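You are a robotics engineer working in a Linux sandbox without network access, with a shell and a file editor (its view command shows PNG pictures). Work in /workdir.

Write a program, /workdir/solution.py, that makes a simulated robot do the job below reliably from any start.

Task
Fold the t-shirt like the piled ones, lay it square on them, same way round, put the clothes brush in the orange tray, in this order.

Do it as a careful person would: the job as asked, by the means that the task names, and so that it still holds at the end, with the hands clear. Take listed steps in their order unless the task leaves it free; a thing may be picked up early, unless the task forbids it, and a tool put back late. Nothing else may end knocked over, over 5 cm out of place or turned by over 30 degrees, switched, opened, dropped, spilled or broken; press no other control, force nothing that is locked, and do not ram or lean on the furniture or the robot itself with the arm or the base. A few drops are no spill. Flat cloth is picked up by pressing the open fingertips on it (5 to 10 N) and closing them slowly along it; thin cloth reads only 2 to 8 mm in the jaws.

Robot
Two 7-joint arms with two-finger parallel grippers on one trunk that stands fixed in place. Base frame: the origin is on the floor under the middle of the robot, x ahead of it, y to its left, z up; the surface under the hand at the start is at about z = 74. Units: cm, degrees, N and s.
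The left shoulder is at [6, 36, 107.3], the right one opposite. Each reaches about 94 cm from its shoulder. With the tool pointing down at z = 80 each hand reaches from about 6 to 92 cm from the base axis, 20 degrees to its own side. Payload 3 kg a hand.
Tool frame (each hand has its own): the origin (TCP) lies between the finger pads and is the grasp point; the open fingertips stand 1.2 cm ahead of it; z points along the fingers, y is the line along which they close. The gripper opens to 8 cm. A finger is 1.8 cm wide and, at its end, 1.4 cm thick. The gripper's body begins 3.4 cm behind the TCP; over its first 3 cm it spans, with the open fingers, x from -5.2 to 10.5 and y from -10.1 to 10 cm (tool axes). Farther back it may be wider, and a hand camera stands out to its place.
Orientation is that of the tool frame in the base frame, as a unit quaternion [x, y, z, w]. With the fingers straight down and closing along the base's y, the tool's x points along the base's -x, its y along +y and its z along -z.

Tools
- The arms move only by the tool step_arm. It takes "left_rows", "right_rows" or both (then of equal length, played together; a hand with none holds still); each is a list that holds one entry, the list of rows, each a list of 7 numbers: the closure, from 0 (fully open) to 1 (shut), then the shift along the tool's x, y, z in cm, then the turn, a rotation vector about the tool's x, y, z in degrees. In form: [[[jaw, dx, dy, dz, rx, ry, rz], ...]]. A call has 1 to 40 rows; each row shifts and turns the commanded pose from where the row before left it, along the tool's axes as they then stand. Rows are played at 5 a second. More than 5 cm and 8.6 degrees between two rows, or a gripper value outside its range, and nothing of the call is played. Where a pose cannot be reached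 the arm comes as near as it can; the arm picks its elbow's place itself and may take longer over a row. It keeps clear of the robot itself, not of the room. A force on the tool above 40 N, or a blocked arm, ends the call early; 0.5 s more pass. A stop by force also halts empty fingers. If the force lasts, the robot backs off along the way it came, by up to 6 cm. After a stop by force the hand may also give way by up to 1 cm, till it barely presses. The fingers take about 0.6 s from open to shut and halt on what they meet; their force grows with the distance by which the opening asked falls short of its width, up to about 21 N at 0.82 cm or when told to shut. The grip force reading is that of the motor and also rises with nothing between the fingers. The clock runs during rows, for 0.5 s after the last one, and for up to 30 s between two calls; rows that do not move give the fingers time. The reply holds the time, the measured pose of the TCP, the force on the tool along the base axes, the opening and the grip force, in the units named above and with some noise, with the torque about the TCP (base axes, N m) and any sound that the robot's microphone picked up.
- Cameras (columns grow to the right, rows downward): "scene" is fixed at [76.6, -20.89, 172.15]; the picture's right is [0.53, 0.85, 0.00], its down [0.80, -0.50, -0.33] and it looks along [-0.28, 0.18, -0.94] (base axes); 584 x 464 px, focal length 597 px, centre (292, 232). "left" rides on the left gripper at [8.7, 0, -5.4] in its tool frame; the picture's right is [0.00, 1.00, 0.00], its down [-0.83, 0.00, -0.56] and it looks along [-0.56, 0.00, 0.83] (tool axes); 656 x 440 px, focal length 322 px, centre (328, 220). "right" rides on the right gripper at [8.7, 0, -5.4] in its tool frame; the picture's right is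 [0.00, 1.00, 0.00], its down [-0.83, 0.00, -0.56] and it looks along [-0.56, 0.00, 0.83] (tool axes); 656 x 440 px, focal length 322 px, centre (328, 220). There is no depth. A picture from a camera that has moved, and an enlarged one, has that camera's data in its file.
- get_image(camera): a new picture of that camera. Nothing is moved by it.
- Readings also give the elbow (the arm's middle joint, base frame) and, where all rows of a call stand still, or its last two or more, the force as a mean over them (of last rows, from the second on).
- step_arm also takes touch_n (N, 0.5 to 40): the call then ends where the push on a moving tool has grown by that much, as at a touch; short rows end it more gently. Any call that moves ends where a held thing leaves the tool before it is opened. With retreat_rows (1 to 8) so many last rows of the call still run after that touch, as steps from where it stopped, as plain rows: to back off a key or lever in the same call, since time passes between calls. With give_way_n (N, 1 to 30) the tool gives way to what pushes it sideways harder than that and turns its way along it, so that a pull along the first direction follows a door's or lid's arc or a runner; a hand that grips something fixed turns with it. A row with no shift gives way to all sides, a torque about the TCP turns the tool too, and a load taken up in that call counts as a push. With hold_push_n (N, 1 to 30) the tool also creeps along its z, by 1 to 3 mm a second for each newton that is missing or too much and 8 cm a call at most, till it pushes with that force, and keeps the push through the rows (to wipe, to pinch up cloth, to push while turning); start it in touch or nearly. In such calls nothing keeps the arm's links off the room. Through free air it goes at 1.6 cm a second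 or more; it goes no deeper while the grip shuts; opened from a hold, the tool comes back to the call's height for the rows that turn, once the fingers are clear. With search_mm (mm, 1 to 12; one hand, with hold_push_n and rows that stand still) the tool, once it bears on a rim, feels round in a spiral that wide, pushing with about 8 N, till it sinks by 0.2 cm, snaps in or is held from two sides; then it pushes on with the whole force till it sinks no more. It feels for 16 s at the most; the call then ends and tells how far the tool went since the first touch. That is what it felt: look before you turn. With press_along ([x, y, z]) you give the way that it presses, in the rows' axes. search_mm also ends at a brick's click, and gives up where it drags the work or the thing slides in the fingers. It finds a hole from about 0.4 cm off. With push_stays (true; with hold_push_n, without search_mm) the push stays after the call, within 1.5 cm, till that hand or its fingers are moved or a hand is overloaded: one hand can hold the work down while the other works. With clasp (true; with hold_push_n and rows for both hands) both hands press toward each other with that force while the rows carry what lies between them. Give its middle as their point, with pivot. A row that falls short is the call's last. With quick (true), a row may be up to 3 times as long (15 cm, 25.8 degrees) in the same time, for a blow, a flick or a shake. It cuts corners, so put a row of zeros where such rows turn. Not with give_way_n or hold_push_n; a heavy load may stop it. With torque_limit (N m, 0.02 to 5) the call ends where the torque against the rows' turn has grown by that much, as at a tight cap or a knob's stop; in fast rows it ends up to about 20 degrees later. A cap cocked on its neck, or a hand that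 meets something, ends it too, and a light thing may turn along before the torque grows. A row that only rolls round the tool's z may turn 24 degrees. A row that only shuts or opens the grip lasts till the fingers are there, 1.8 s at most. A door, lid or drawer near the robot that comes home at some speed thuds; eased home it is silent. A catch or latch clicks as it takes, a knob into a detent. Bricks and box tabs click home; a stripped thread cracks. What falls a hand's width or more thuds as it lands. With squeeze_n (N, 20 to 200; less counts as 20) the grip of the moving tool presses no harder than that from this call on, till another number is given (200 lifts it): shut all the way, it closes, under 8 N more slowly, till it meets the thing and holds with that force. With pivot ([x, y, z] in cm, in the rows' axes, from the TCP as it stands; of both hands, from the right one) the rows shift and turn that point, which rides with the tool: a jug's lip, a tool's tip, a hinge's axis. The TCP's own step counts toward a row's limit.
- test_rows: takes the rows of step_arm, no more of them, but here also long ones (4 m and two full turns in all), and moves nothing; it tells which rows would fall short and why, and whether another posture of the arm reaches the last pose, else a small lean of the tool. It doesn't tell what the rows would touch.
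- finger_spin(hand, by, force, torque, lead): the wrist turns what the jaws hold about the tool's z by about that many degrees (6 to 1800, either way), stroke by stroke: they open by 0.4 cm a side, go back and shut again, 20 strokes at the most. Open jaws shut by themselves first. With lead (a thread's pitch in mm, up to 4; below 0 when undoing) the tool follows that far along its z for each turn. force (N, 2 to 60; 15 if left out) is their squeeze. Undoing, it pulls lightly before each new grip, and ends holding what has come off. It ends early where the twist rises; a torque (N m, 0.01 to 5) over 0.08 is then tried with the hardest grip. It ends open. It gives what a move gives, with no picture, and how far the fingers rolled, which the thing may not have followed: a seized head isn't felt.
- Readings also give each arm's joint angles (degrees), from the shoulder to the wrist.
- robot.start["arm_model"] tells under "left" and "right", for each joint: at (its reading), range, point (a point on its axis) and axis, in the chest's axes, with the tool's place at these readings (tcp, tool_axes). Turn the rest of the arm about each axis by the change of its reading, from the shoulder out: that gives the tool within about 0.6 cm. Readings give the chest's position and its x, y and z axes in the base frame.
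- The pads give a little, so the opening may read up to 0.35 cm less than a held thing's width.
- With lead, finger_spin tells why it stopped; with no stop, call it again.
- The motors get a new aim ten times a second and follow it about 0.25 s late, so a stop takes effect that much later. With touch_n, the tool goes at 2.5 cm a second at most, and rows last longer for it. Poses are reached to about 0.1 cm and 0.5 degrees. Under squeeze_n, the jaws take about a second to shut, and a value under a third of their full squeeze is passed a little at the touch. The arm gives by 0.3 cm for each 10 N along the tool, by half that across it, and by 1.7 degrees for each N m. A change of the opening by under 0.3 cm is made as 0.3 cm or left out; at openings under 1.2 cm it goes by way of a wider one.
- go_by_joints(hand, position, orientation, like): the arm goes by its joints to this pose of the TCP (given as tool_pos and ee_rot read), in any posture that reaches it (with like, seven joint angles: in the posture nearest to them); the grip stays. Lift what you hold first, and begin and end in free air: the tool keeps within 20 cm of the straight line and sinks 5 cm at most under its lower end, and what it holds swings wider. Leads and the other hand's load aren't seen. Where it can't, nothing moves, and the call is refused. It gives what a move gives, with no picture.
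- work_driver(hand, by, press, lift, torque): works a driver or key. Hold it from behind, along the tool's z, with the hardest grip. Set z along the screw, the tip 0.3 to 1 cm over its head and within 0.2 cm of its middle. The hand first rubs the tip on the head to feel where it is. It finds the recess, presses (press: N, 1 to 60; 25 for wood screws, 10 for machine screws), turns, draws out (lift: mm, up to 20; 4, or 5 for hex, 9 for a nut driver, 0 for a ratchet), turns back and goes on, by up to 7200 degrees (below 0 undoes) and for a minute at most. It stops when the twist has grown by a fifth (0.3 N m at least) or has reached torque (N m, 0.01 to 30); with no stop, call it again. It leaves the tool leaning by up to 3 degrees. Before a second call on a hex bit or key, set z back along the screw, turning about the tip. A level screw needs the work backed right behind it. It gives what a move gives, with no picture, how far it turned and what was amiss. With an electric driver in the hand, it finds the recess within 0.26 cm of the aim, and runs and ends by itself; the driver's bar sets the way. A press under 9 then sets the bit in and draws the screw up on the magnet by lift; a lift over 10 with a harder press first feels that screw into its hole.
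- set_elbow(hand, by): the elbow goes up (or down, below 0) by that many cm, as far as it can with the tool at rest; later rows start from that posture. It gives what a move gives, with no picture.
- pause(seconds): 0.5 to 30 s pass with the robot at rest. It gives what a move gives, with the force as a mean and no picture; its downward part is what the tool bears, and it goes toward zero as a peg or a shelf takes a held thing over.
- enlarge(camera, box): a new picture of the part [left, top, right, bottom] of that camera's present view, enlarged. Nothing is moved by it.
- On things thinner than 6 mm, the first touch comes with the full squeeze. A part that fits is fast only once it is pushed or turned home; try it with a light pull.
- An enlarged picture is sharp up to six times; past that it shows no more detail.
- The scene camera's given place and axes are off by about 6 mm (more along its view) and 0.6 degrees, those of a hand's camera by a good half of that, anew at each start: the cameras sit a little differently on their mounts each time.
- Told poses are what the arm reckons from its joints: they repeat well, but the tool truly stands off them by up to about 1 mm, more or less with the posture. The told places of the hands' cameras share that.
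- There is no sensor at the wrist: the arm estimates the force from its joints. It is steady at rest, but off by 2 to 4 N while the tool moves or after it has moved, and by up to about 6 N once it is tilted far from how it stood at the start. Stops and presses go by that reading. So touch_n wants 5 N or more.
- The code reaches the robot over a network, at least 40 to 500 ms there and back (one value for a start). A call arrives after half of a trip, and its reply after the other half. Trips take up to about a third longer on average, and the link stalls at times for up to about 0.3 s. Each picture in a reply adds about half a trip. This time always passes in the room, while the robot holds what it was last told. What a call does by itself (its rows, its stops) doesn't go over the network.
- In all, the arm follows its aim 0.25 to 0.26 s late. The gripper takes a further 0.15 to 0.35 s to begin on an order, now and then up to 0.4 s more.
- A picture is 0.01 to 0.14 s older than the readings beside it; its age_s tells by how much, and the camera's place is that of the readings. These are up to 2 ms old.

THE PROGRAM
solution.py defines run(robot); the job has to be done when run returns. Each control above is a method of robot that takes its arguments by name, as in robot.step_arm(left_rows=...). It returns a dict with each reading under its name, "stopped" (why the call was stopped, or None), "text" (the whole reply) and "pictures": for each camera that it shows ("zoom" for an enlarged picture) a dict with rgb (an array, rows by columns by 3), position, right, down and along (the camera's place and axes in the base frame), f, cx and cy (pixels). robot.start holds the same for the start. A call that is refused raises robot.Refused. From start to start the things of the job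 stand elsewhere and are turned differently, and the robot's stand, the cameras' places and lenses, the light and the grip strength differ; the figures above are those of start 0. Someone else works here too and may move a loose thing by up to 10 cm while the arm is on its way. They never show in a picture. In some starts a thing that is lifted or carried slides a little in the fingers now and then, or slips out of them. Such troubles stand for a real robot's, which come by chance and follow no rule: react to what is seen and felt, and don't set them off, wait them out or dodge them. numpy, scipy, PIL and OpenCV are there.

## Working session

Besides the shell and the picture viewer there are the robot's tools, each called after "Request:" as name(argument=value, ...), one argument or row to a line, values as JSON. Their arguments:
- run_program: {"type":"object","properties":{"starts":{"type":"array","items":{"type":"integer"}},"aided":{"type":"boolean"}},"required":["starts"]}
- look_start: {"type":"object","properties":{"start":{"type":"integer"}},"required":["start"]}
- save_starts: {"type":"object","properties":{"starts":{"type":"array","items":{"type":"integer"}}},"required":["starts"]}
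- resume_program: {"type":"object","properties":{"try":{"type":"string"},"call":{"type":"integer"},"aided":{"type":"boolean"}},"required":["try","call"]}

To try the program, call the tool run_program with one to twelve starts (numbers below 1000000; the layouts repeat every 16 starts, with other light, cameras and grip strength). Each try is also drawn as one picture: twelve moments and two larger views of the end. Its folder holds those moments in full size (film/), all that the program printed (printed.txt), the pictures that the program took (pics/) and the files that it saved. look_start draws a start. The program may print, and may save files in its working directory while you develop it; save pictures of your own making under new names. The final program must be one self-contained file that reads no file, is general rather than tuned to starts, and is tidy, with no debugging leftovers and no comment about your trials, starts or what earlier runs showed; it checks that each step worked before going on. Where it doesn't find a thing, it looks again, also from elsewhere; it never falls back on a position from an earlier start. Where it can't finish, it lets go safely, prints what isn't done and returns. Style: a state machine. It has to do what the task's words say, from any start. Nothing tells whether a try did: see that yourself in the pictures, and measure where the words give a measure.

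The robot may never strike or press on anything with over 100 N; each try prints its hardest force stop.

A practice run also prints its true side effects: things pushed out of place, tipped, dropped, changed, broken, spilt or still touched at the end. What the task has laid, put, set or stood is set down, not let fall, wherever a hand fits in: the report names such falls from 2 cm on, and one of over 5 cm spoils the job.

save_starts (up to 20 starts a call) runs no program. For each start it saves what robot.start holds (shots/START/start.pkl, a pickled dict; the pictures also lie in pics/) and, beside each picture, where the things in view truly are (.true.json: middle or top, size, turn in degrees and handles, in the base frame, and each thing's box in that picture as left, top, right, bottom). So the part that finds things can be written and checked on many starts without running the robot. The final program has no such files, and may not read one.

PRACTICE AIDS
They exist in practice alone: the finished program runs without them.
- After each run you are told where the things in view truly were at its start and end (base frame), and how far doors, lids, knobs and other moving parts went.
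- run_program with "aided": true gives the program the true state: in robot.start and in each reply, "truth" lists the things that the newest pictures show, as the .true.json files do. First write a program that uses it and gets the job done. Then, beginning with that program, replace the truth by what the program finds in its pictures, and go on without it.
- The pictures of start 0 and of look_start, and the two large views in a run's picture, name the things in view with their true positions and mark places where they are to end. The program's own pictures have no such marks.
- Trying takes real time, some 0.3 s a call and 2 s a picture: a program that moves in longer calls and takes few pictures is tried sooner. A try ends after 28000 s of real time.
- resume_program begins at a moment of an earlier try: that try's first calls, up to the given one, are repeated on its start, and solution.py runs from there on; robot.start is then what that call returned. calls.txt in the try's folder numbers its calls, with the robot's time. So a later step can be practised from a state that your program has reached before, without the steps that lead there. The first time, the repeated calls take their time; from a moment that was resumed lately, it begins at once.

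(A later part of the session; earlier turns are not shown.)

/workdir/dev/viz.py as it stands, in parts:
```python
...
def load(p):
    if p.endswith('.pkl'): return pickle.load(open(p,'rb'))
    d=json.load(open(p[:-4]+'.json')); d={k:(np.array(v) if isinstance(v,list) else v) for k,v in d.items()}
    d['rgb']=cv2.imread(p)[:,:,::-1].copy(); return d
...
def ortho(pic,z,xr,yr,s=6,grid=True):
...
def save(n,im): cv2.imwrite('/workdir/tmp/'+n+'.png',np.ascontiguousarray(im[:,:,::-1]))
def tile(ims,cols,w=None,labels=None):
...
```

View /workdir/tmp/a.png

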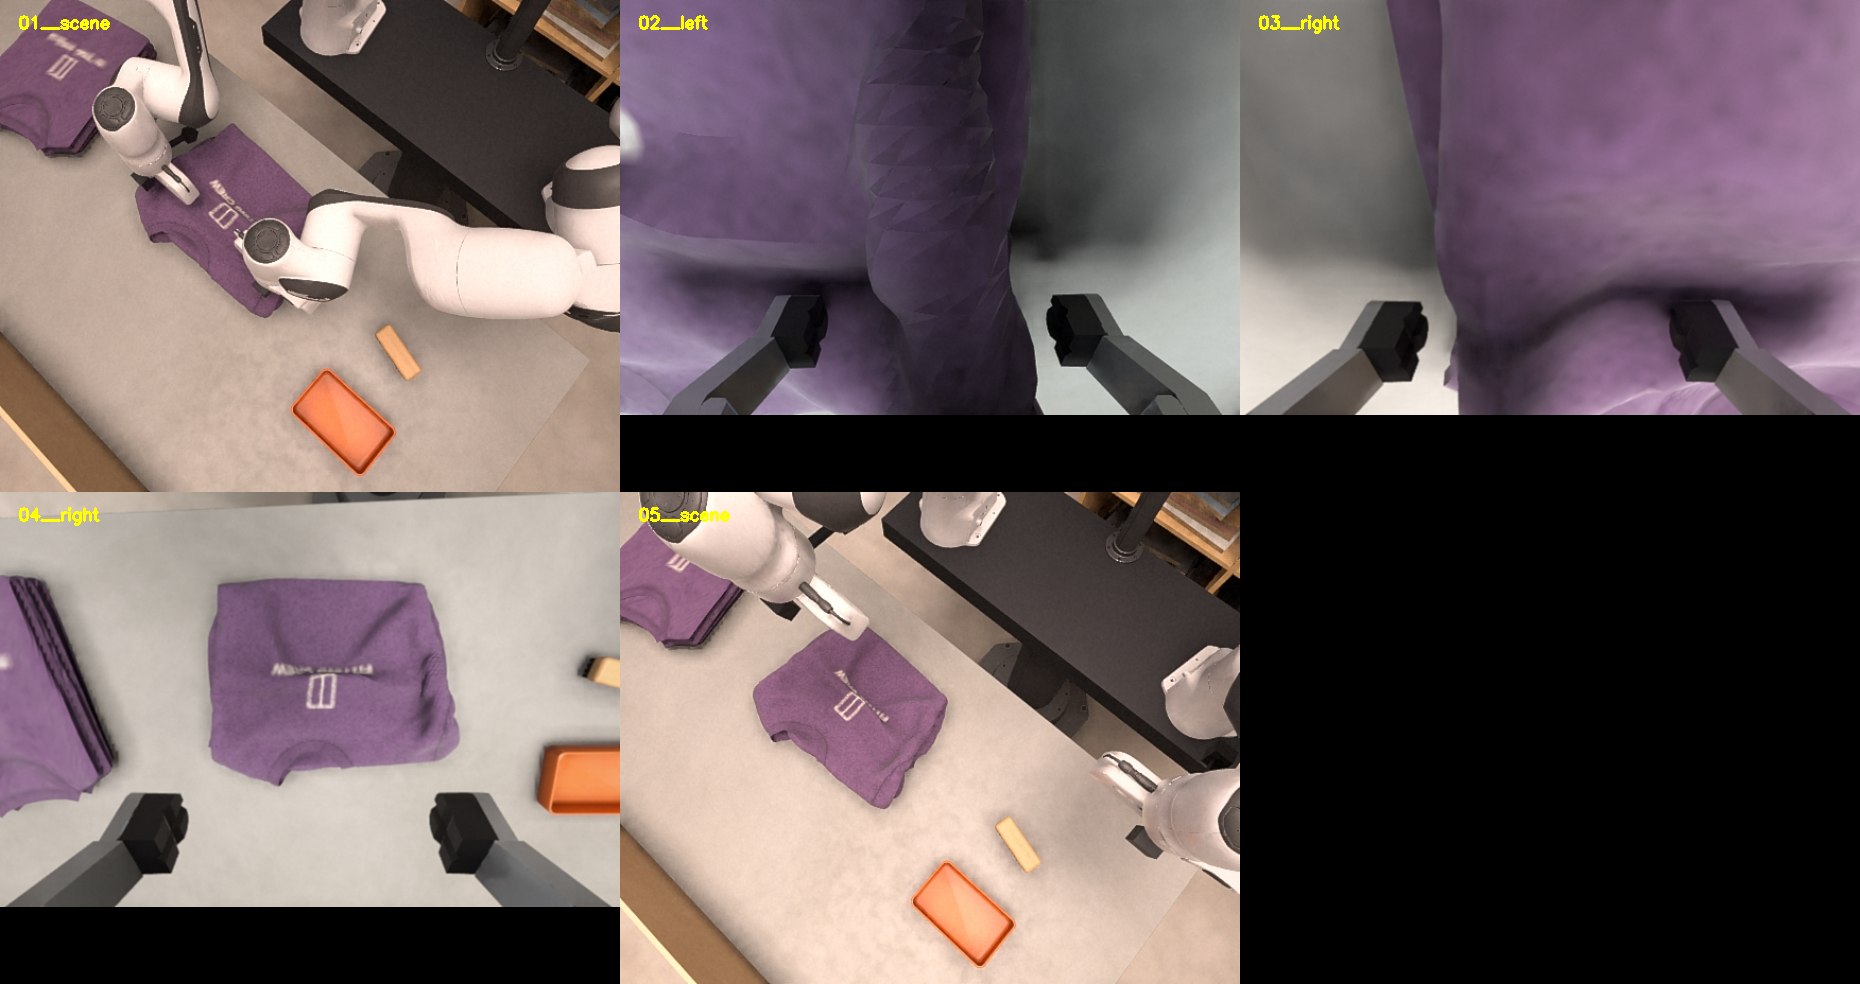

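```bash
cd /workdir; ls; ls dev; cat dev/lib0.py; ls runs
```

```text
dev
pics
runs
shots
solution.py
start0
tmp
e1.py
e10.py
e11.py
e12.py
e13.py
e14.py
e15.py
e16.py
e17.py
e18.py
e19.py
e2.py
e20.py
e21.py
e22.py
e3.py
e4.py
e5.py
e6.py
e7.py
e8.py
e9.py
lib0.py
sheet.py
viz.py
import math, time, pickle
import numpy as np
import cv2
from scipy.spatial.transform import Rotation as Rot, Slerp

DOWN = Rot.from_matrix(np.diag([-1.0, 1.0, -1.0]))
HANDS = ("left", "right")

def ori(yaw=0.0, pitch=0.0, roll=0.0):
    """yaw about base z; pitch>0 leans the fingertips away (+x before yaw); roll>0 leans them to +y."""
    return Rot.from_euler("z", yaw, degrees=True) * Rot.from_euler("y", -pitch, degrees=True) * Rot.from_euler("x", roll, degrees=True) * DOWN

class Rig:
    def __init__(self, robot):
        self.robot = robot
        self.last = robot.start
        self.jaw = {h: (0.0 if robot.start[h + "_grip_width"] > 7 else 1.0 if robot.start[h + "_grip_width"] < 1.6 else 1-robot.start[h + "_grip_width"]/8) for h in HANDS}
        self.n = 0
    def pos(self, h): return np.array(self.last[h + "_tool_pos"], float)
    def rot(self, h): return Rot.from_quat(self.last[h + "_ee_rot"])
    def log(self, tag):
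        r = self.last
        print(f"[{tag}] t={r['time_s']} stop={r.get('stopped')}", *[f"{h[0]}:{r[h+'_tool_pos']} Fz={r[h+'_force'][2]} w={r[h+'_grip_width']} j={[round(a) for a in r[h+'_joint angles']]}".replace(", ",",") for h in HANDS], flush=True)
    def rows(self, h, poses):
        p, q = self.pos(h), self.rot(h)
        out = []
        for (p1, q1, jaw) in poses:
            out.append([float(jaw), *map(float, q.inv().apply(p1 - p)), *map(float, (q.inv() * q1).as_rotvec(degrees=True))])
            p, q = p1, q1
        return out
    def play(self, tracks, tag="", **kw):
        n = max(len(t) for t in tracks.values())
        tracks = {h: list(t) + [t[-1]] * (n - len(t)) for h, t in tracks.items()}
        rows = {h: self.rows(h, t) for h, t in tracks.items()}
        for i in range(0, n, 40):
            self.last = self.robot.step_arm(**{h + "_rows": [r[i:i + 40]] for h, r in rows.items()}, **kw)
            if self.last["stopped"]: break
        for h, t in tracks.items(): self.jaw[h] = t[-1][2]
        self.log(tag)
        return self.last
    def path(self, ways, step=4.0, turn=8.0):
        """ways: hand -> list of (pos, rot or None)"""
        cur = {h: (self.pos(h), self.rot(h)) for h in ways}
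        out = {h: [] for h in ways}
        for k in range(max(len(w) for w in ways.values())):
            goal = {}
            for h, w in ways.items():
                g = w[min(k, len(w) - 1)]
                goal[h] = (np.array(g[0], float), g[1] if g[1] is not None else cur[h][1])
            n = max(max(1, math.ceil(np.linalg.norm(goal[h][0] - cur[h][0]) / step), math.ceil(np.degrees((cur[h][1].inv() * goal[h][1]).magnitude()) / turn)) for h in ways)
            for h in ways:
                rv = (cur[h][1].inv() * goal[h][1]).as_rotvec()
                for i in range(1, n + 1):
                    out[h].append((cur[h][0] + (goal[h][0] - cur[h][0]) * i / n, cur[h][1] * Rot.from_rotvec(rv * i / n), self.jaw[h]))
            cur = goal
        return out
    def go(self, tag="go", step=4.0, turn=8.0, opts=None, **ways):
        return self.play(self.path(ways, step, turn), tag, **(opts or {}))
    def snap(self, cam, name=None):
        r = self.robot.get_image(camera=cam)
        pic = r["pictures"][cam]
        self.n += 1
        d = dict(pic); d["truth"] = r.get("truth")
        d["state"] = {k: v for k, v in self.last.items() if k not in ("pictures", "text", "arm_model")}
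        pickle.dump(d, open(f"snap_{self.n:02d}_{name or ''}_{cam}.pkl", "wb"))
        return d
    def set_jaw(self, jaws, n=2):
        return self.play({h: [(self.pos(h), self.rot(h), j)] * n for h, j in jaws.items()}, "jaw")
    def pinch(self, hands, push=7, rows=8, shut=1.0):
        r = {h + "_rows": [[[self.jaw[h], 0, 0, 0, 0, 0, 0]] * 4 + [[self.jaw[h] + (shut - self.jaw[h]) * (i + 1) / rows, 0, 0, 0, 0, 0, 0] for i in range(rows)] + [[shut, 0, 0, 0, 0, 0, 0]] * 3] for h in hands}
        self.last = self.robot.step_arm(**r, hold_push_n=push)
        for h in hands: self.jaw[h] = shut
        self.log("pinch")
        return self.last
T0 = time.time()
_log = Rig.log
def _log2(self, tag):
    print(f"({time.time()-T0:.0f}s)", end=" "); _log(self, tag)
Rig.log = _log2
def shirt_truth(d):
    for t in d["truth"] or []:
        if t["name"] == "purple t-shirt": print("   truth", {k: v for k, v in t.items() if k not in ("name", "box")})
SHOULDER = {"left": np.array([6.0, 36.0, 107.3]), "right": np.array([6.0, -36.0, 107.3])}
def lean(h, p, yaw, least=0.0, limit=68.0):
    """Tool orientation with the given yaw, leaning outward just enough to reach p."""
    d = np.asarray(p, float) - SHOULDER[h]
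    r = math.hypot(d[0], d[1])
    best, bd = least, 1e9
    for a in np.arange(least, 101, 1.0):
        s, c = math.sin(math.radians(a)), math.cos(math.radians(a))
        w = math.hypot(r - 8.8 * c - 20.7 * s, d[2] + 20.7 * c - 8.8 * s)
        if w < bd: best, bd = a, w
        if w <= limit: break
    axis = np.array([d[1], -d[0], 0]) / r
    return Rot.from_rotvec(axis * math.radians(best)) * ori(yaw)
def pinch2(self, hands, push=7, rows=8, shut=1.0, wait=3):
    r = {h + "_rows": [[[self.jaw[h], 0, 0, 0, 0, 0, 0]] * wait + [[self.jaw[h] + (shut - self.jaw[h]) * (i + 1) / rows, 0.004 * (-1) ** i, 0, 0, 0, 0, 0] for i in range(rows)] + [[shut, 0, 0, 0, 0, 0, 0]] * 2] for h in hands}
    self.last = self.robot.step_arm(**r, hold_push_n=push)
    for h in hands: self.jaw[h] = shut
    self.log("pinch")
    return self.last
Rig.pinch = pinch2
up = lambda p, z: [p[0], p[1], z]
def W(h, p, yaw, **k): return (p, lean(h, p, yaw, **k))
def pinch3(self, hands, push=7, rows=2, shut=1.0, wait=2, **kw):
    r = {h + "_rows": [[[self.jaw[h], 0, 0, 0, 0, 0, 0]] * wait + [[self.jaw[h] + (shut - self.jaw[h]) * (i + 1) / rows, 0, 0, 0, 0, 0, 0] for i in range(rows)]] for h in hands}
    self.last = self.robot.step_arm(**r, hold_push_n=push, **kw)
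    for h in hands: self.jaw[h] = shut
    self.log("pinch")
    return self.last
Rig.pinch = pinch3
def pile_truth(d):
    for t in d["truth"] or []:
        if t["name"].startswith("folded"): print("   pile", t["centre"], t["yaw"], t["tilt"])
_play = Rig.play
def play2(self, tracks, tag="", **kw):
    r = _play(self, tracks, tag, **kw)
    if any(np.linalg.norm(self.pos(h) - t[-1][0]) > 1.5 for h, t in tracks.items()):
        print("   SHORT:", [l for l in r["text"].split("\n") if not l.startswith(("left_", "right_", "chest", "time_s", "left joints", "right joints"))])
    return r
Rig.play = play2
def test(self, **ways):
    tr = self.path(ways, 15, 25)
    rows = {h + "_rows": [self.rows(h, t)] for h, t in tr.items()}
    try:
        r = self.robot.test_rows(**rows)
        print("   test:", len(list(tr.values())[0]), "rows;", r["text"][:900], [k for k in r if k != "text"][:8])
    except Exception as e:
        print("   refused", e)
Rig.test = test
def zoom(self, P, half=60, name=""):
    pic = self.robot.start["pictures"]["scene"] if "scene" in self.robot.start.get("pictures", {}) else self.scene
    d = np.asarray(P, float) - pic["position"]; z = d @ pic["along"]
    u, v = pic["cx"] + pic["f"] * (d @ pic["right"]) / z, pic["cy"] + pic["f"] * (d @ pic["down"]) / z
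    u = min(max(u, half * 1.25), 584 - half * 1.25); v = min(max(v, half), 464 - half)
    r = self.robot.enlarge(camera="scene", box=[int(u - half * 1.25), int(v - half), int(u + half * 1.25), int(v + half)])
    self.n += 1
    pickle.dump(dict(r["pictures"]["zoom"]), open(f"snap_{self.n:02d}_{name}_zoom.pkl", "wb"))
Rig.zoom = zoom
def pinch4(self, hands, push=7, shut=1.0, shift=0.0, **kw):
    r = {h + "_rows": [[[self.jaw[h], 0, 0, 0, 0, 0, 0], [shut, 0, shift, 0, 0, 0, 0]] + ([[shut, 0, 0, 0, 0, 0, 0]] * 4 if shift else [])] for h in hands}
    self.last = self.robot.step_arm(**r, hold_push_n=push, **kw)
    for h in hands: self.jaw[h] = shut
    self.log("pinch")
    return self.last
Rig.pinch = pinch4
def ok(self, **ways):
    tr = self.path(ways, 6, 12)
    if len(list(tr.values())[0]) > 40: tr = self.path(ways, 12, 24)
    rows = {h + "_rows": [self.rows(h, t)] for h, t in tr.items()}
    r = self.robot.test_rows(**rows)
    good = "every row is in reach" in r["text"]
    if not good: print("   test:", len(list(tr.values())[0]), "rows;", r["text"][:260].replace("\n", " | "))
    return good
Rig.ok = ok
002_start1
003_start9
004_start9
005_start0
005_start1
005_start12
005_start13
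005_start15
005_start3
005_start4
005_start8
006_start9
007_start9
008_start9
009_start9
010_start9
011_start9
012_start9
013_start9
014_start9
015_start9
016_start9
017_start9
018_start9
019_start9
020_start9
021_start9
022_start9
023_start9
024_start9
025_start9
026_start0
026_start10
026_start11
026_start12
026_start14
026_start2
026_start5
026_start6
026_start7
027_start13
028_start9
```

```bash
cd /workdir; cat dev/viz.py; cat dev/sheet.py; for f in e7 e10 e22; do echo "#### $f"; cat dev/$f.py; done
```

```text
import pickle, glob, sys, json, numpy as np, cv2
def load(p):
    if p.endswith('.pkl'): return pickle.load(open(p,'rb'))
    d=json.load(open(p[:-4]+'.json')); d={k:(np.array(v) if isinstance(v,list) else v) for k,v in d.items()}
    d['rgb']=cv2.imread(p)[:,:,::-1].copy(); return d
def proj(pic,P):
    d=np.asarray(P,float)-pic['position']
    z=d@pic['along']; z=np.where(z>1e-3,z,1e-3)
    return np.stack([pic['cx']+pic['f']*(d@pic['right'])/z, pic['cy']+pic['f']*(d@pic['down'])/z],-1)
def ortho(pic,z,xr,yr,s=6,grid=True):
    # picture up = +x, picture left = +y
    xs=np.arange(xr[1],xr[0],-1/s); ys=np.arange(yr[1],yr[0],-1/s)
    X,Y=np.meshgrid(xs,ys,indexing='ij')
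    uv=(proj(pic,np.stack([X,Y,np.full_like(X,z)],-1))-0.5).astype(np.float32)
    im=cv2.remap(pic['rgb'],uv[...,0],uv[...,1],cv2.INTER_CUBIC)
    if grid:
        o=im.copy()
        for x in range(int(np.ceil(xr[0]/10))*10,int(xr[1])+1,10):
            r=int(round((xr[1]-x)*s)); cv2.line(o,(0,r),(im.shape[1],r),(0,255,255),1)
        for y in range(int(np.ceil(yr[0]/10))*10,int(yr[1])+1,10):
            c=int(round((yr[1]-y)*s)); cv2.line(o,(c,0),(c,im.shape[0]),(0,255,255),1)
        im=cv2.addWeighted(im,.75,o,.25,0)
        for x in range(int(np.ceil(xr[0]/10))*10,int(xr[1])+1,10): cv2.putText(im,str(x),(0,int((xr[1]-x)*s)+4),0,.38,(255,0,0),1)
        for y in range(int(np.ceil(yr[0]/10))*10,int(yr[1])+1,10): cv2.putText(im,str(y),(int((yr[1]-y)*s)-10,10),0,.38,(255,0,0),1)
    return im
def save(n,im): cv2.imwrite('/workdir/tmp/'+n+'.png',np.ascontiguousarray(im[:,:,::-1]))
def tile(ims,cols,w=None,labels=None):
    if w: ims=[cv2.resize(i,(w,int(i.shape[0]*w/i.shape[1])),interpolation=cv2.INTER_AREA) for i in ims]
    H=max(i.shape[0] for i in ims); W=max(i.shape[1] for i in ims)
    rows=(len(ims)+cols-1)//cols
    out=np.zeros((rows*H,cols*W,3),np.uint8)
    for k,i in enumerate(ims):
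        r,c=divmod(k,cols); out[r*H:r*H+i.shape[0],c*W:c*W+i.shape[1]]=i
        if labels: cv2.putText(out,str(labels[k]),(c*W+18,r*H+28),0,.55,(255,255,0),2)
    return out
import sys,glob
from viz import *
run=glob.glob(f'/workdir/runs/{int(sys.argv[1]):03d}_*')[0]
fs=sorted(glob.glob(run+'/snap_*.pkl'))
cols=int(sys.argv[2]); w=int(sys.argv[3])
if len(sys.argv)>4:
    sel=[int(x) for x in sys.argv[4].split(',')]; fs=[f for s in sel for f in fs if int(f.split('snap_')[1].split('_')[0])==s]
save('a',tile([load(f)['rgb'] for f in fs],cols,w,[f.split('snap_')[1][:-4] for f in fs]))
#### e7
def run(robot):
    g = Rig(robot)
    g.jaw = {"left": 0.4, "right": 0.4}
    L, R = np.array([37.2, -10.5, 0]), np.array([42.7, -44.5, 0])
    g.go(step=5, turn=8.5, left=[(up(L, 88), ori(5)), (up(L, 75.6), None)], right=[(up(R, 88), ori(94)), (up(R, 75.6), None)])
    g.pinch(HANDS)
    def pair(pts):
        return dict(left=[W("left", [x, y, z], 0) for x, y, z, d in pts], right=[W("right", [x, y - 34.0, z + d], 90) for x, y, z, d in pts])
    g.go(step=4, **pair([(42, -10, 90, 0), (48, -5, 115, 3), (55, -2, 132, 4.5), (64, -2, 142, 4.5), (70, -2, 142, 4.5), (74, -2, 142, 4.5)]))
    g.snap("left")
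    g.go(step=3, **pair([(72, -2, 137, 4.5), (58, -2, 124, 4.5), (40, -2, 104, 4.5), (34, -2, 92, 2)]))
    g.go(step=4, left=[([36, 4, 88], ori(0))], right=[([40, -29, 80], ori(90))])
    g.set_jaw({"right": 0.4}, 1)
    g.go(step=5, turn=8.5, left=[([36, 10, 88], ori(-45))], right=[([44, -30, 95], ori(45)), ([56, -25, 108], ori(0, -5))])
    shirt_truth(g.snap("right")); g.snap("scene")
#### e10
def run(robot):
    g = Rig(robot)
    R = np.array([76.0, -10.3, 0])
    g.jaw["right"] = 0.3
    g.go(step=5, turn=8.5, right=[(up(R, 90), ori(83)), (up(R, 75.55), None)])
    g.pinch(["right"])
    yl, yr = 11.0, -50.0
    def pair(pts, **k):
        return dict(left=[W("left", [x, yl, z], -88, **k) for x, z in pts], right=[W("right", [x, yr, z], 0, **k) for x, z in pts])
    g.go(step=4, left=[([36, 10, 92], ori(-50)), ([42, 10, 104], ori(-70)), W("left", [52, yl, 126], -88), W("left", [57, yl, 131], -88), W("left", [59, yl, 131], -88)],
         right=[(up(R + [-2, -2, 0], 84), None), ([68, -32, 104], ori(40)), W("right", [60, yr + 2, 126], 0), W("right", [59, yr, 131], 0), W("right", [59, yr, 131], 0)])
    robot.pause(seconds=0.6)
    shirt_truth(g.snap("left"))
    g.go(step=2.5, **pair([(57, 127), (43, 116), (31, 106), (33, 103), (42, 97), (52, 88), (59, 80), (62, 76.2)]))
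    shirt_truth(g.snap("left"))
    g.set_jaw({"left": 0.6, "right": 0.6}, 1)
    g.go(step=5, turn=8.5, left=[([63, yl, 84], None), ([45, 30, 110], ori(0, -10))], right=[([63, yr, 84], None), ([48, -20, 122], ori(0, -20))])
    shirt_truth(g.snap("right")); g.snap("scene")
#### e22
def run(robot):
    g = Rig(robot)
    def pair(pts):
        return dict(left=[([x, -19.3 + w, z], ori(0, p)) for x, z, p, w in pts], right=[([x, -19.3 - w, z], ori(0, p)) for x, z, p, w in pts])
    g.go(step=2.5, **pair([(47, 100, 25, 16.6), (46, 94, 30, 16.6), (50, 86, 25, 16.6), (56, 81, 20, 16.6), (62, 80, 15, 16.6), (60, 77.3, 0, 16.3)]))
    g.snap("scene")
    g.set_jaw({"left": 0.0, "right": 0.0}, 1)
    g.snap("left"); g.snap("right")
    g.go(step=5, turn=8.5, left=[(up(g.pos("left"), 88), None), ([45, 30, 110], ori(0, -10))], right=[(up(g.pos("right"), 88), None), ([52, -20, 115], ori(0, -20))])
    shirt_truth(g.snap("right")); g.snap("scene")
```

View /workdir/start0/pics/000_scene.png

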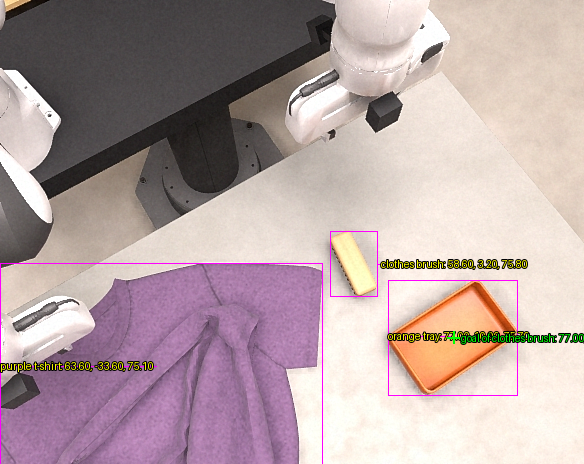

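```bash
cd /workdir/dev; ls ../runs/003_start9 ../runs/012_start9 ../runs/022_start9 ../runs/021_start9 ../runs/010_start9 ../runs/011_start9; cat ../runs/012_start9/calls.txt; cat ../shots/9/pics/*scene*.true.json | head -60
```

```text
../runs/003_start9:
calls.txt
film
film.png
pics
printed.txt
snap_01__left.pkl
snap_02__right.pkl
snap_03__left.pkl
snap_04__right.pkl
snap_05__scene.pkl
snap_06__right.pkl
snap_07__right.pkl
solution.py

../runs/010_start9:
calls.txt
film
film.png
pics
printed.txt
snap_01__right.pkl
snap_02__right.pkl
snap_03__left.pkl
snap_04__right.pkl
snap_05__scene.pkl
solution.py

../runs/011_start9:
calls.txt
film
film.png
pics
printed.txt
snap_01_perp_straddle_right.pkl
snap_02_perp_straddle_zoom.pkl
snap_03_perp_on_right.pkl
snap_04_perp_on_zoom.pkl
snap_05_par_wide_right.pkl
snap_06_par_wide_zoom.pkl
solution.py

../runs/012_start9:
calls.txt
film
film.png
pics
printed.txt
snap_01__left.pkl
snap_02__left.pkl
snap_03__right.pkl
snap_04__scene.pkl
solution.py

../runs/021_start9:
calls.txt
film
film.png
pics
printed.txt
snap_01__right.pkl
snap_02__right.pkl
snap_03__scene.pkl
snap_04__right.pkl
solution.py

../runs/022_start9:
calls.txt
film
film.png
pics
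printed.txt
snap_01__scene.pkl
snap_02__right.pkl
snap_03__scene.pkl
solution.py
1 3.9 s step_arm
2 11.3 s step_arm
3 17.4 s step_arm
4 17.9 s get_image
5 24.8 s step_arm
6 27.1 s step_arm
7 29.5 s step_arm
8 32.7 s step_arm
9 33.1 s get_image
10 33.5 s get_image
11 37.3 s step_arm
12 43.3 s step_arm
13 48.5 s step_arm
14 50.0 s pause
15 50.3 s get_image
16 59.0 s step_arm
17 59.3 s get_image
18 60.9 s step_arm
19 64.3 s step_arm
20 64.6 s get_image
21 65.1 s get_image
{"time_s": 0.0, "things": [{"name": "purple t-shirt", "centre": [56.8, -19.4, 75.1], "corners": [[86.7, -15.1, 74.2], [49.7, 12.8, 74.3], [33.7, -33.2, 74.2], [58.8, -52.7, 74.1]], "top_z": 79.8, "own_corners": [[55.0, -5.6, 77.4], [86.7, -15.1, 74.2], [47.6, 11.1, 74.1], [57.4, -52.8, 74.1]], "lies_open": 0.53, "neck": [35.2, -25.2, 74.2], "box": [113, 102, 347, 318]}, {"name": "clothes brush", "centre": [55.2, 24.8, 75.8], "size": [11.0, 3.8, 3.6], "yaw": 75.0, "tilt": 0, "foot_top_z": [74.0, 77.6], "box": [353, 306, 397, 359]}, {"name": "crew tray", "top": [72.0, 25.0, 74.4], "size": [17.2, 10.2], "yaw": -90.0}, {"name": "orange tray", "centre": [72.0, 25.0, 75.7], "size": [18.0, 11.0, 3.5], "yaw": -90.0, "tilt": 0, "foot_top_z": [74.0, 77.5], "box": [274, 347, 373, 449]}]}
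```

```bash
cd /workdir/dev; python -c "
from viz import *
import glob
r='../runs/'
ims=[]
for f in sorted(glob.glob(r+'003_start9/snap*.pkl')): ims.append(load(f)['rgb'])
save('a',tile(ims,3,520))
ims=[]
ims.append(ortho(load(r+'003_start9/snap_05__scene.pkl'),74.3,(20,110),(-75,35),5))
ims.append(ortho(load(r+'012_start9/snap_03__right.pkl'),75,(20,110),(-75,35),5))
ims.append(ortho(load(r+'022_start9/snap_02__right.pkl'),75,(20,110),(-75,35),5))
ims.append(ortho(load(r+'028_start9/'+[f.split('/')[-1] for f in sorted(glob.glob(r+'028_start9/snap*right.pkl'))][-1]),75,(20,110),(-75,35),5))
save('b',tile(ims,2))
"
```

```text
(no output)
```

View /workdir/tmp/a.png

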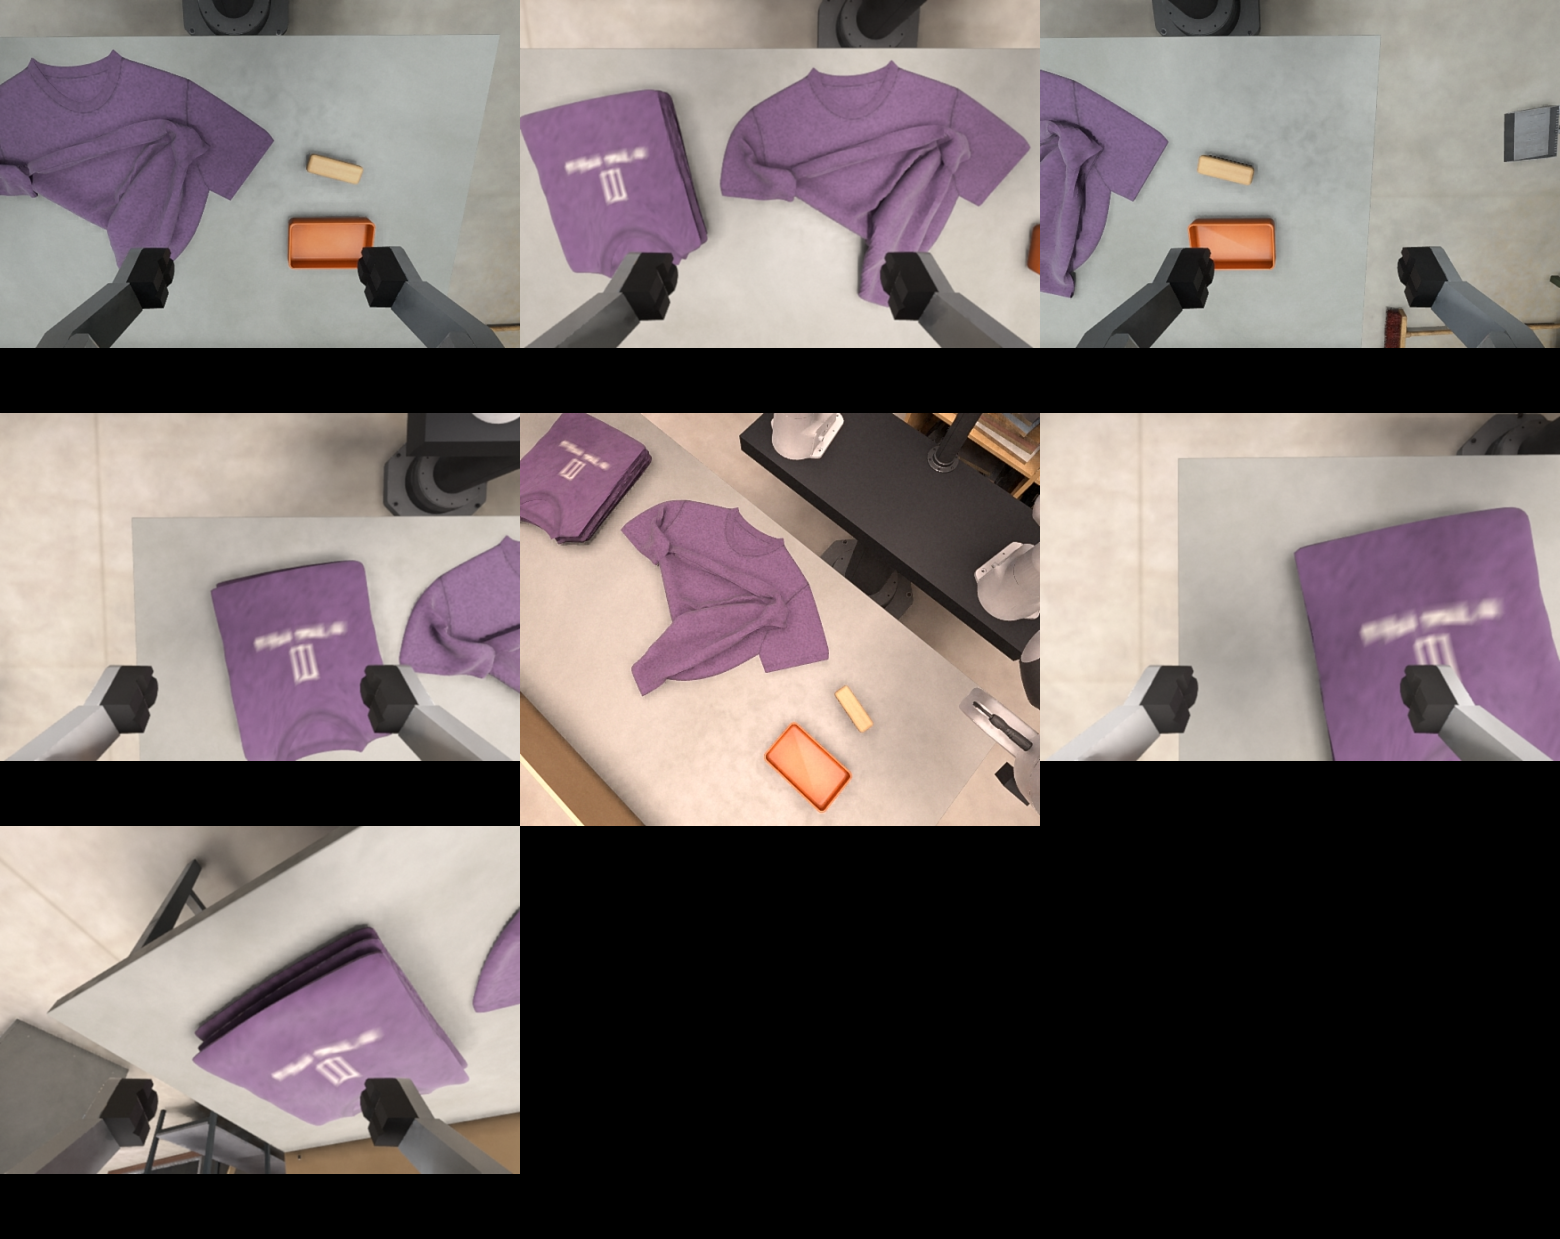

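View /workdir/tmp/b.png

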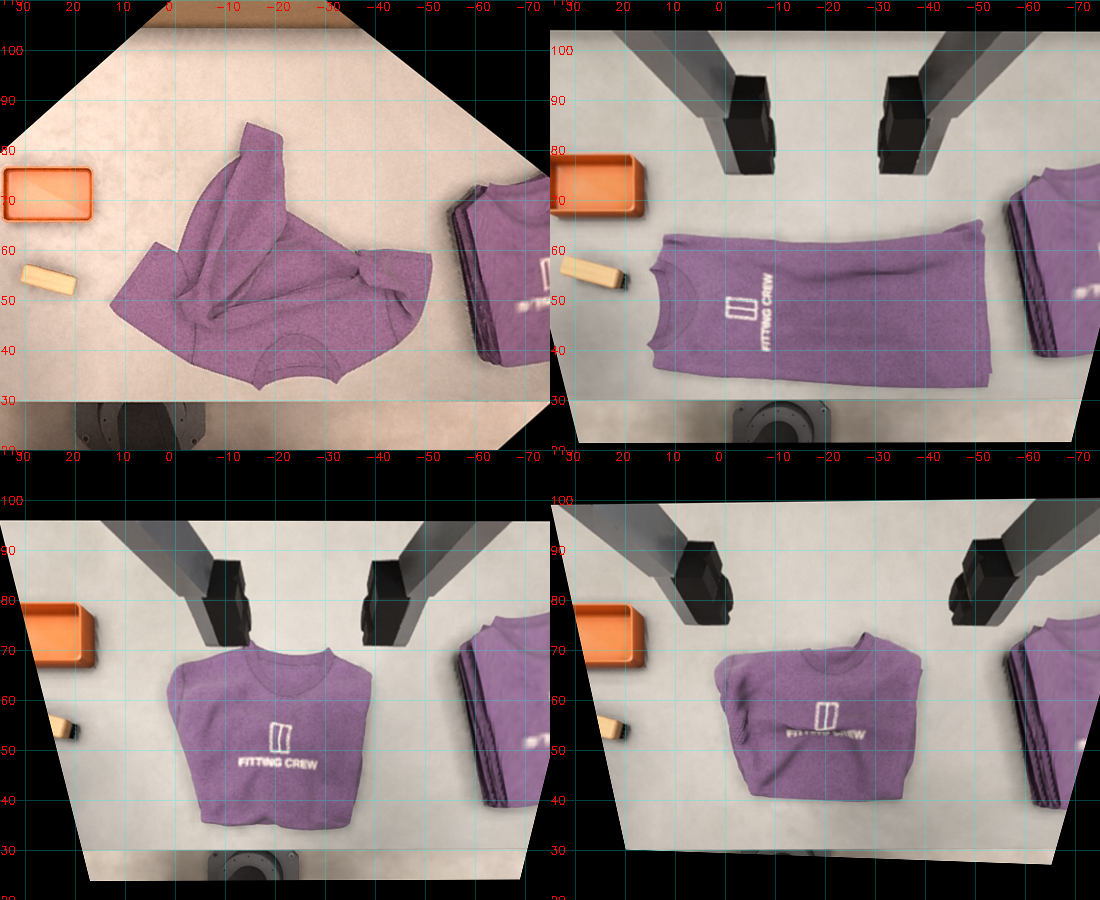

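```bash
cd /workdir/dev; python -c "
from viz import *
import glob
r='../runs/'
ims=[load(f)['rgb'] for f in sorted(glob.glob(r+'010_start9/snap*.pkl'))+sorted(glob.glob(r+'012_start9/snap*.pkl'))[:1]]
save('a',tile(ims,3,520))
"; cat ../runs/010_start9/printed.txt | cut -c1-260; python -c "
import pickle
d=pickle.load(open('/workdir/shots/9/start.pkl','rb'))
import pprint; pprint.pprint(d['arm_model'],width=200)
print(d.keys())"
```

```text
(319s) [go] t=37.3 stop=None l:[35.99, 10.02, 87.94] F=[1.9, -0.8, -0.2] w=0.42 r:[75.79, -10.57, 75.73] F=[-0.3, 0.6, 0.7] w=4.82
(364s) [pinch] t=40.7 stop=None l:[35.98, 10.03, 87.95] F=[1.9, -0.7, -0.2] w=0.42 r:[76.0, -10.56, 75.6] F=[-0.7, 0.7, 5.9] w=0.33
(387s) [go] t=42.9 stop=None l:[35.99, 10.03, 87.94] F=[1.6, -0.7, 0.1] w=0.42 r:[75.82, -10.22, 83.67] F=[0.1, 0.2, 0.4] w=0.33
(457s) [go] t=49.3 stop=None l:[83.84, 9.12, 131.24] F=[0.4, 1.7, -1.4] w=0.42 r:[84.19, -51.41, 131.11] F=[0.2, 0.6, -0.1] w=0.31
   truth {'centre': [85.3, -17.6, 110.5], 'corners': [[88.0, 12.8, 109.3], [85.8, 12.5, 124.7], [84.3, -53.7, 93.9], [87.7, -52.6, 126.0]], 'top_z': 131.4, 'own_corners': [[85.0, -53.5, 92.7], [87.3, -52.8, 124.7], [88.6, 2.4, 109.8], [81.1, -0.8, 81.5]], 'lie
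(539s) [go] t=59.6 stop=None l:[32.57, 8.54, 76.24] F=[0.5, 0.4, -0.8] w=0.4 r:[32.49, -51.56, 76.34] F=[1.2, -1.0, 2.2] w=0.33
(549s) [jaw] t=61.0 stop=None l:[32.72, 8.56, 76.4] F=[5.9, 2.8, 3.7] w=3.06 r:[32.71, -51.5, 76.56] F=[5.2, 0.1, 9.5] w=2.99
(556s) [go] t=62.1 stop=None l:[30.61, 8.73, 79.99] F=[1.2, -0.7, -2.2] w=3.19 r:[31.85, -51.55, 77.6] F=[-0.3, -1.0, 0.4] w=3.21
   SHORT: ["right hand out of reach, approached as far as the arm can: row 1 (row 1: the arm would meet the robot's body; short by 2.7 cm and 0.0 degrees)"]
   truth {'centre': [51.1, -17.9, 74.6], 'corners': [[67.1, -54.2, 74.2], [78.1, 0.6, 74.7], [33.3, 9.6, 75.8], [32.0, -52.1, 76.2]], 'top_z': 77.2, 'own_corners': [[67.1, -54.2, 74.2], [39.2, -53.4, 76.0], [53.4, 2.1, 74.8], [78.9, -1.6, 74.1]], 'lies_open': 
{'left': {'at': [13.87, -12.52, 5.81, 134.01, 1.46, 58.47, 18.75],
          'axis': [[0.0, 0.0, -1.0], [0.2398, 0.9708, 0.0], [0.2105, -0.052, -0.9762], [0.3345, 0.9422, 0.0219], [-0.8069, 0.2743, 0.5231], [0.322, 0.9467, 0.0003], [0.0, -0.0003, 1.0]],
          'point': [[6.0, 36.0, 0.0], [6.0, 36.0, 0.0], [-0.65, 37.64, 30.85], [6.93, 34.91, 32.63], [41.93, 22.79, 19.57], [41.93, 22.79, 19.57], [50.26, 19.96, 8.87]],
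          'range': [[-164.0, 164.0], [-99.0, 99.0], [-164.0, 164.0], [6.0, 174.0], [-164.0, 164.0], [-33.0, 179.0], [-209.0, 119.0]],
          'slides': [False, False, False, False, False, False, False],
          'tcp': [50.26, 19.96, -1.13],
          'tool_axes': [[-1.0, 0.0006, 0.0], [0.0006, 1.0, 0.0003], [0.0, 0.0003, -1.0]]},
 'right': {'at': [11.62, -6.13, 5.5, 130.17, 0.71, 56.0, 16.69],
           'axis': [[0.0, 0.0, 1.0], [-0.2014, 0.9795, 0.0], [-0.1046, -0.0215, 0.9943], [-0.2938, 0.9558, -0.0102], [0.7936, 0.2379, -0.5601], [-0.2872, 0.9579, 0.0], [-0.001, -0.0003, -1.0]],
           'point': [[6.0, -36.0, 0.0], [6.0, -36.0, 0.0], [2.69, -36.68, 31.42], [10.53, -34.26, 32.3], [45.4, -23.7, 17.62], [45.4, -23.7, 17.62], [53.82, -21.18, 6.92]],
           'range': [[-164.0, 164.0], [-99.0, 99.0], [-164.0, 164.0], [6.0, 174.0], [-164.0, 164.0], [-33.0, 179.0], [-209.0, 119.0]],
           'slides': [False, False, False, False, False, False, False],
           'tcp': [53.81, -21.18, -3.08],
           'tool_axes': [[-1.0, 0.0, 0.001], [0.0, 1.0, -0.0003], [-0.001, -0.0003, -1.0]]}}
dict_keys(['stopped', 'text', 'time_s', 'left_tool_pos', 'left_ee_rot', 'left_force', 'left_moment', 'left_grip_width', 'left_grasp_force', 'left_joint angles', 'left_elbow', 'right_tool_pos', 'right_ee_rot', 'right_force', 'right_moment', 'right_grip_width', 'right_grasp_force', 'right_joint angles', 'right_elbow', 'chest position', 'chest axes', 'pictures', 'arm_model'])
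```

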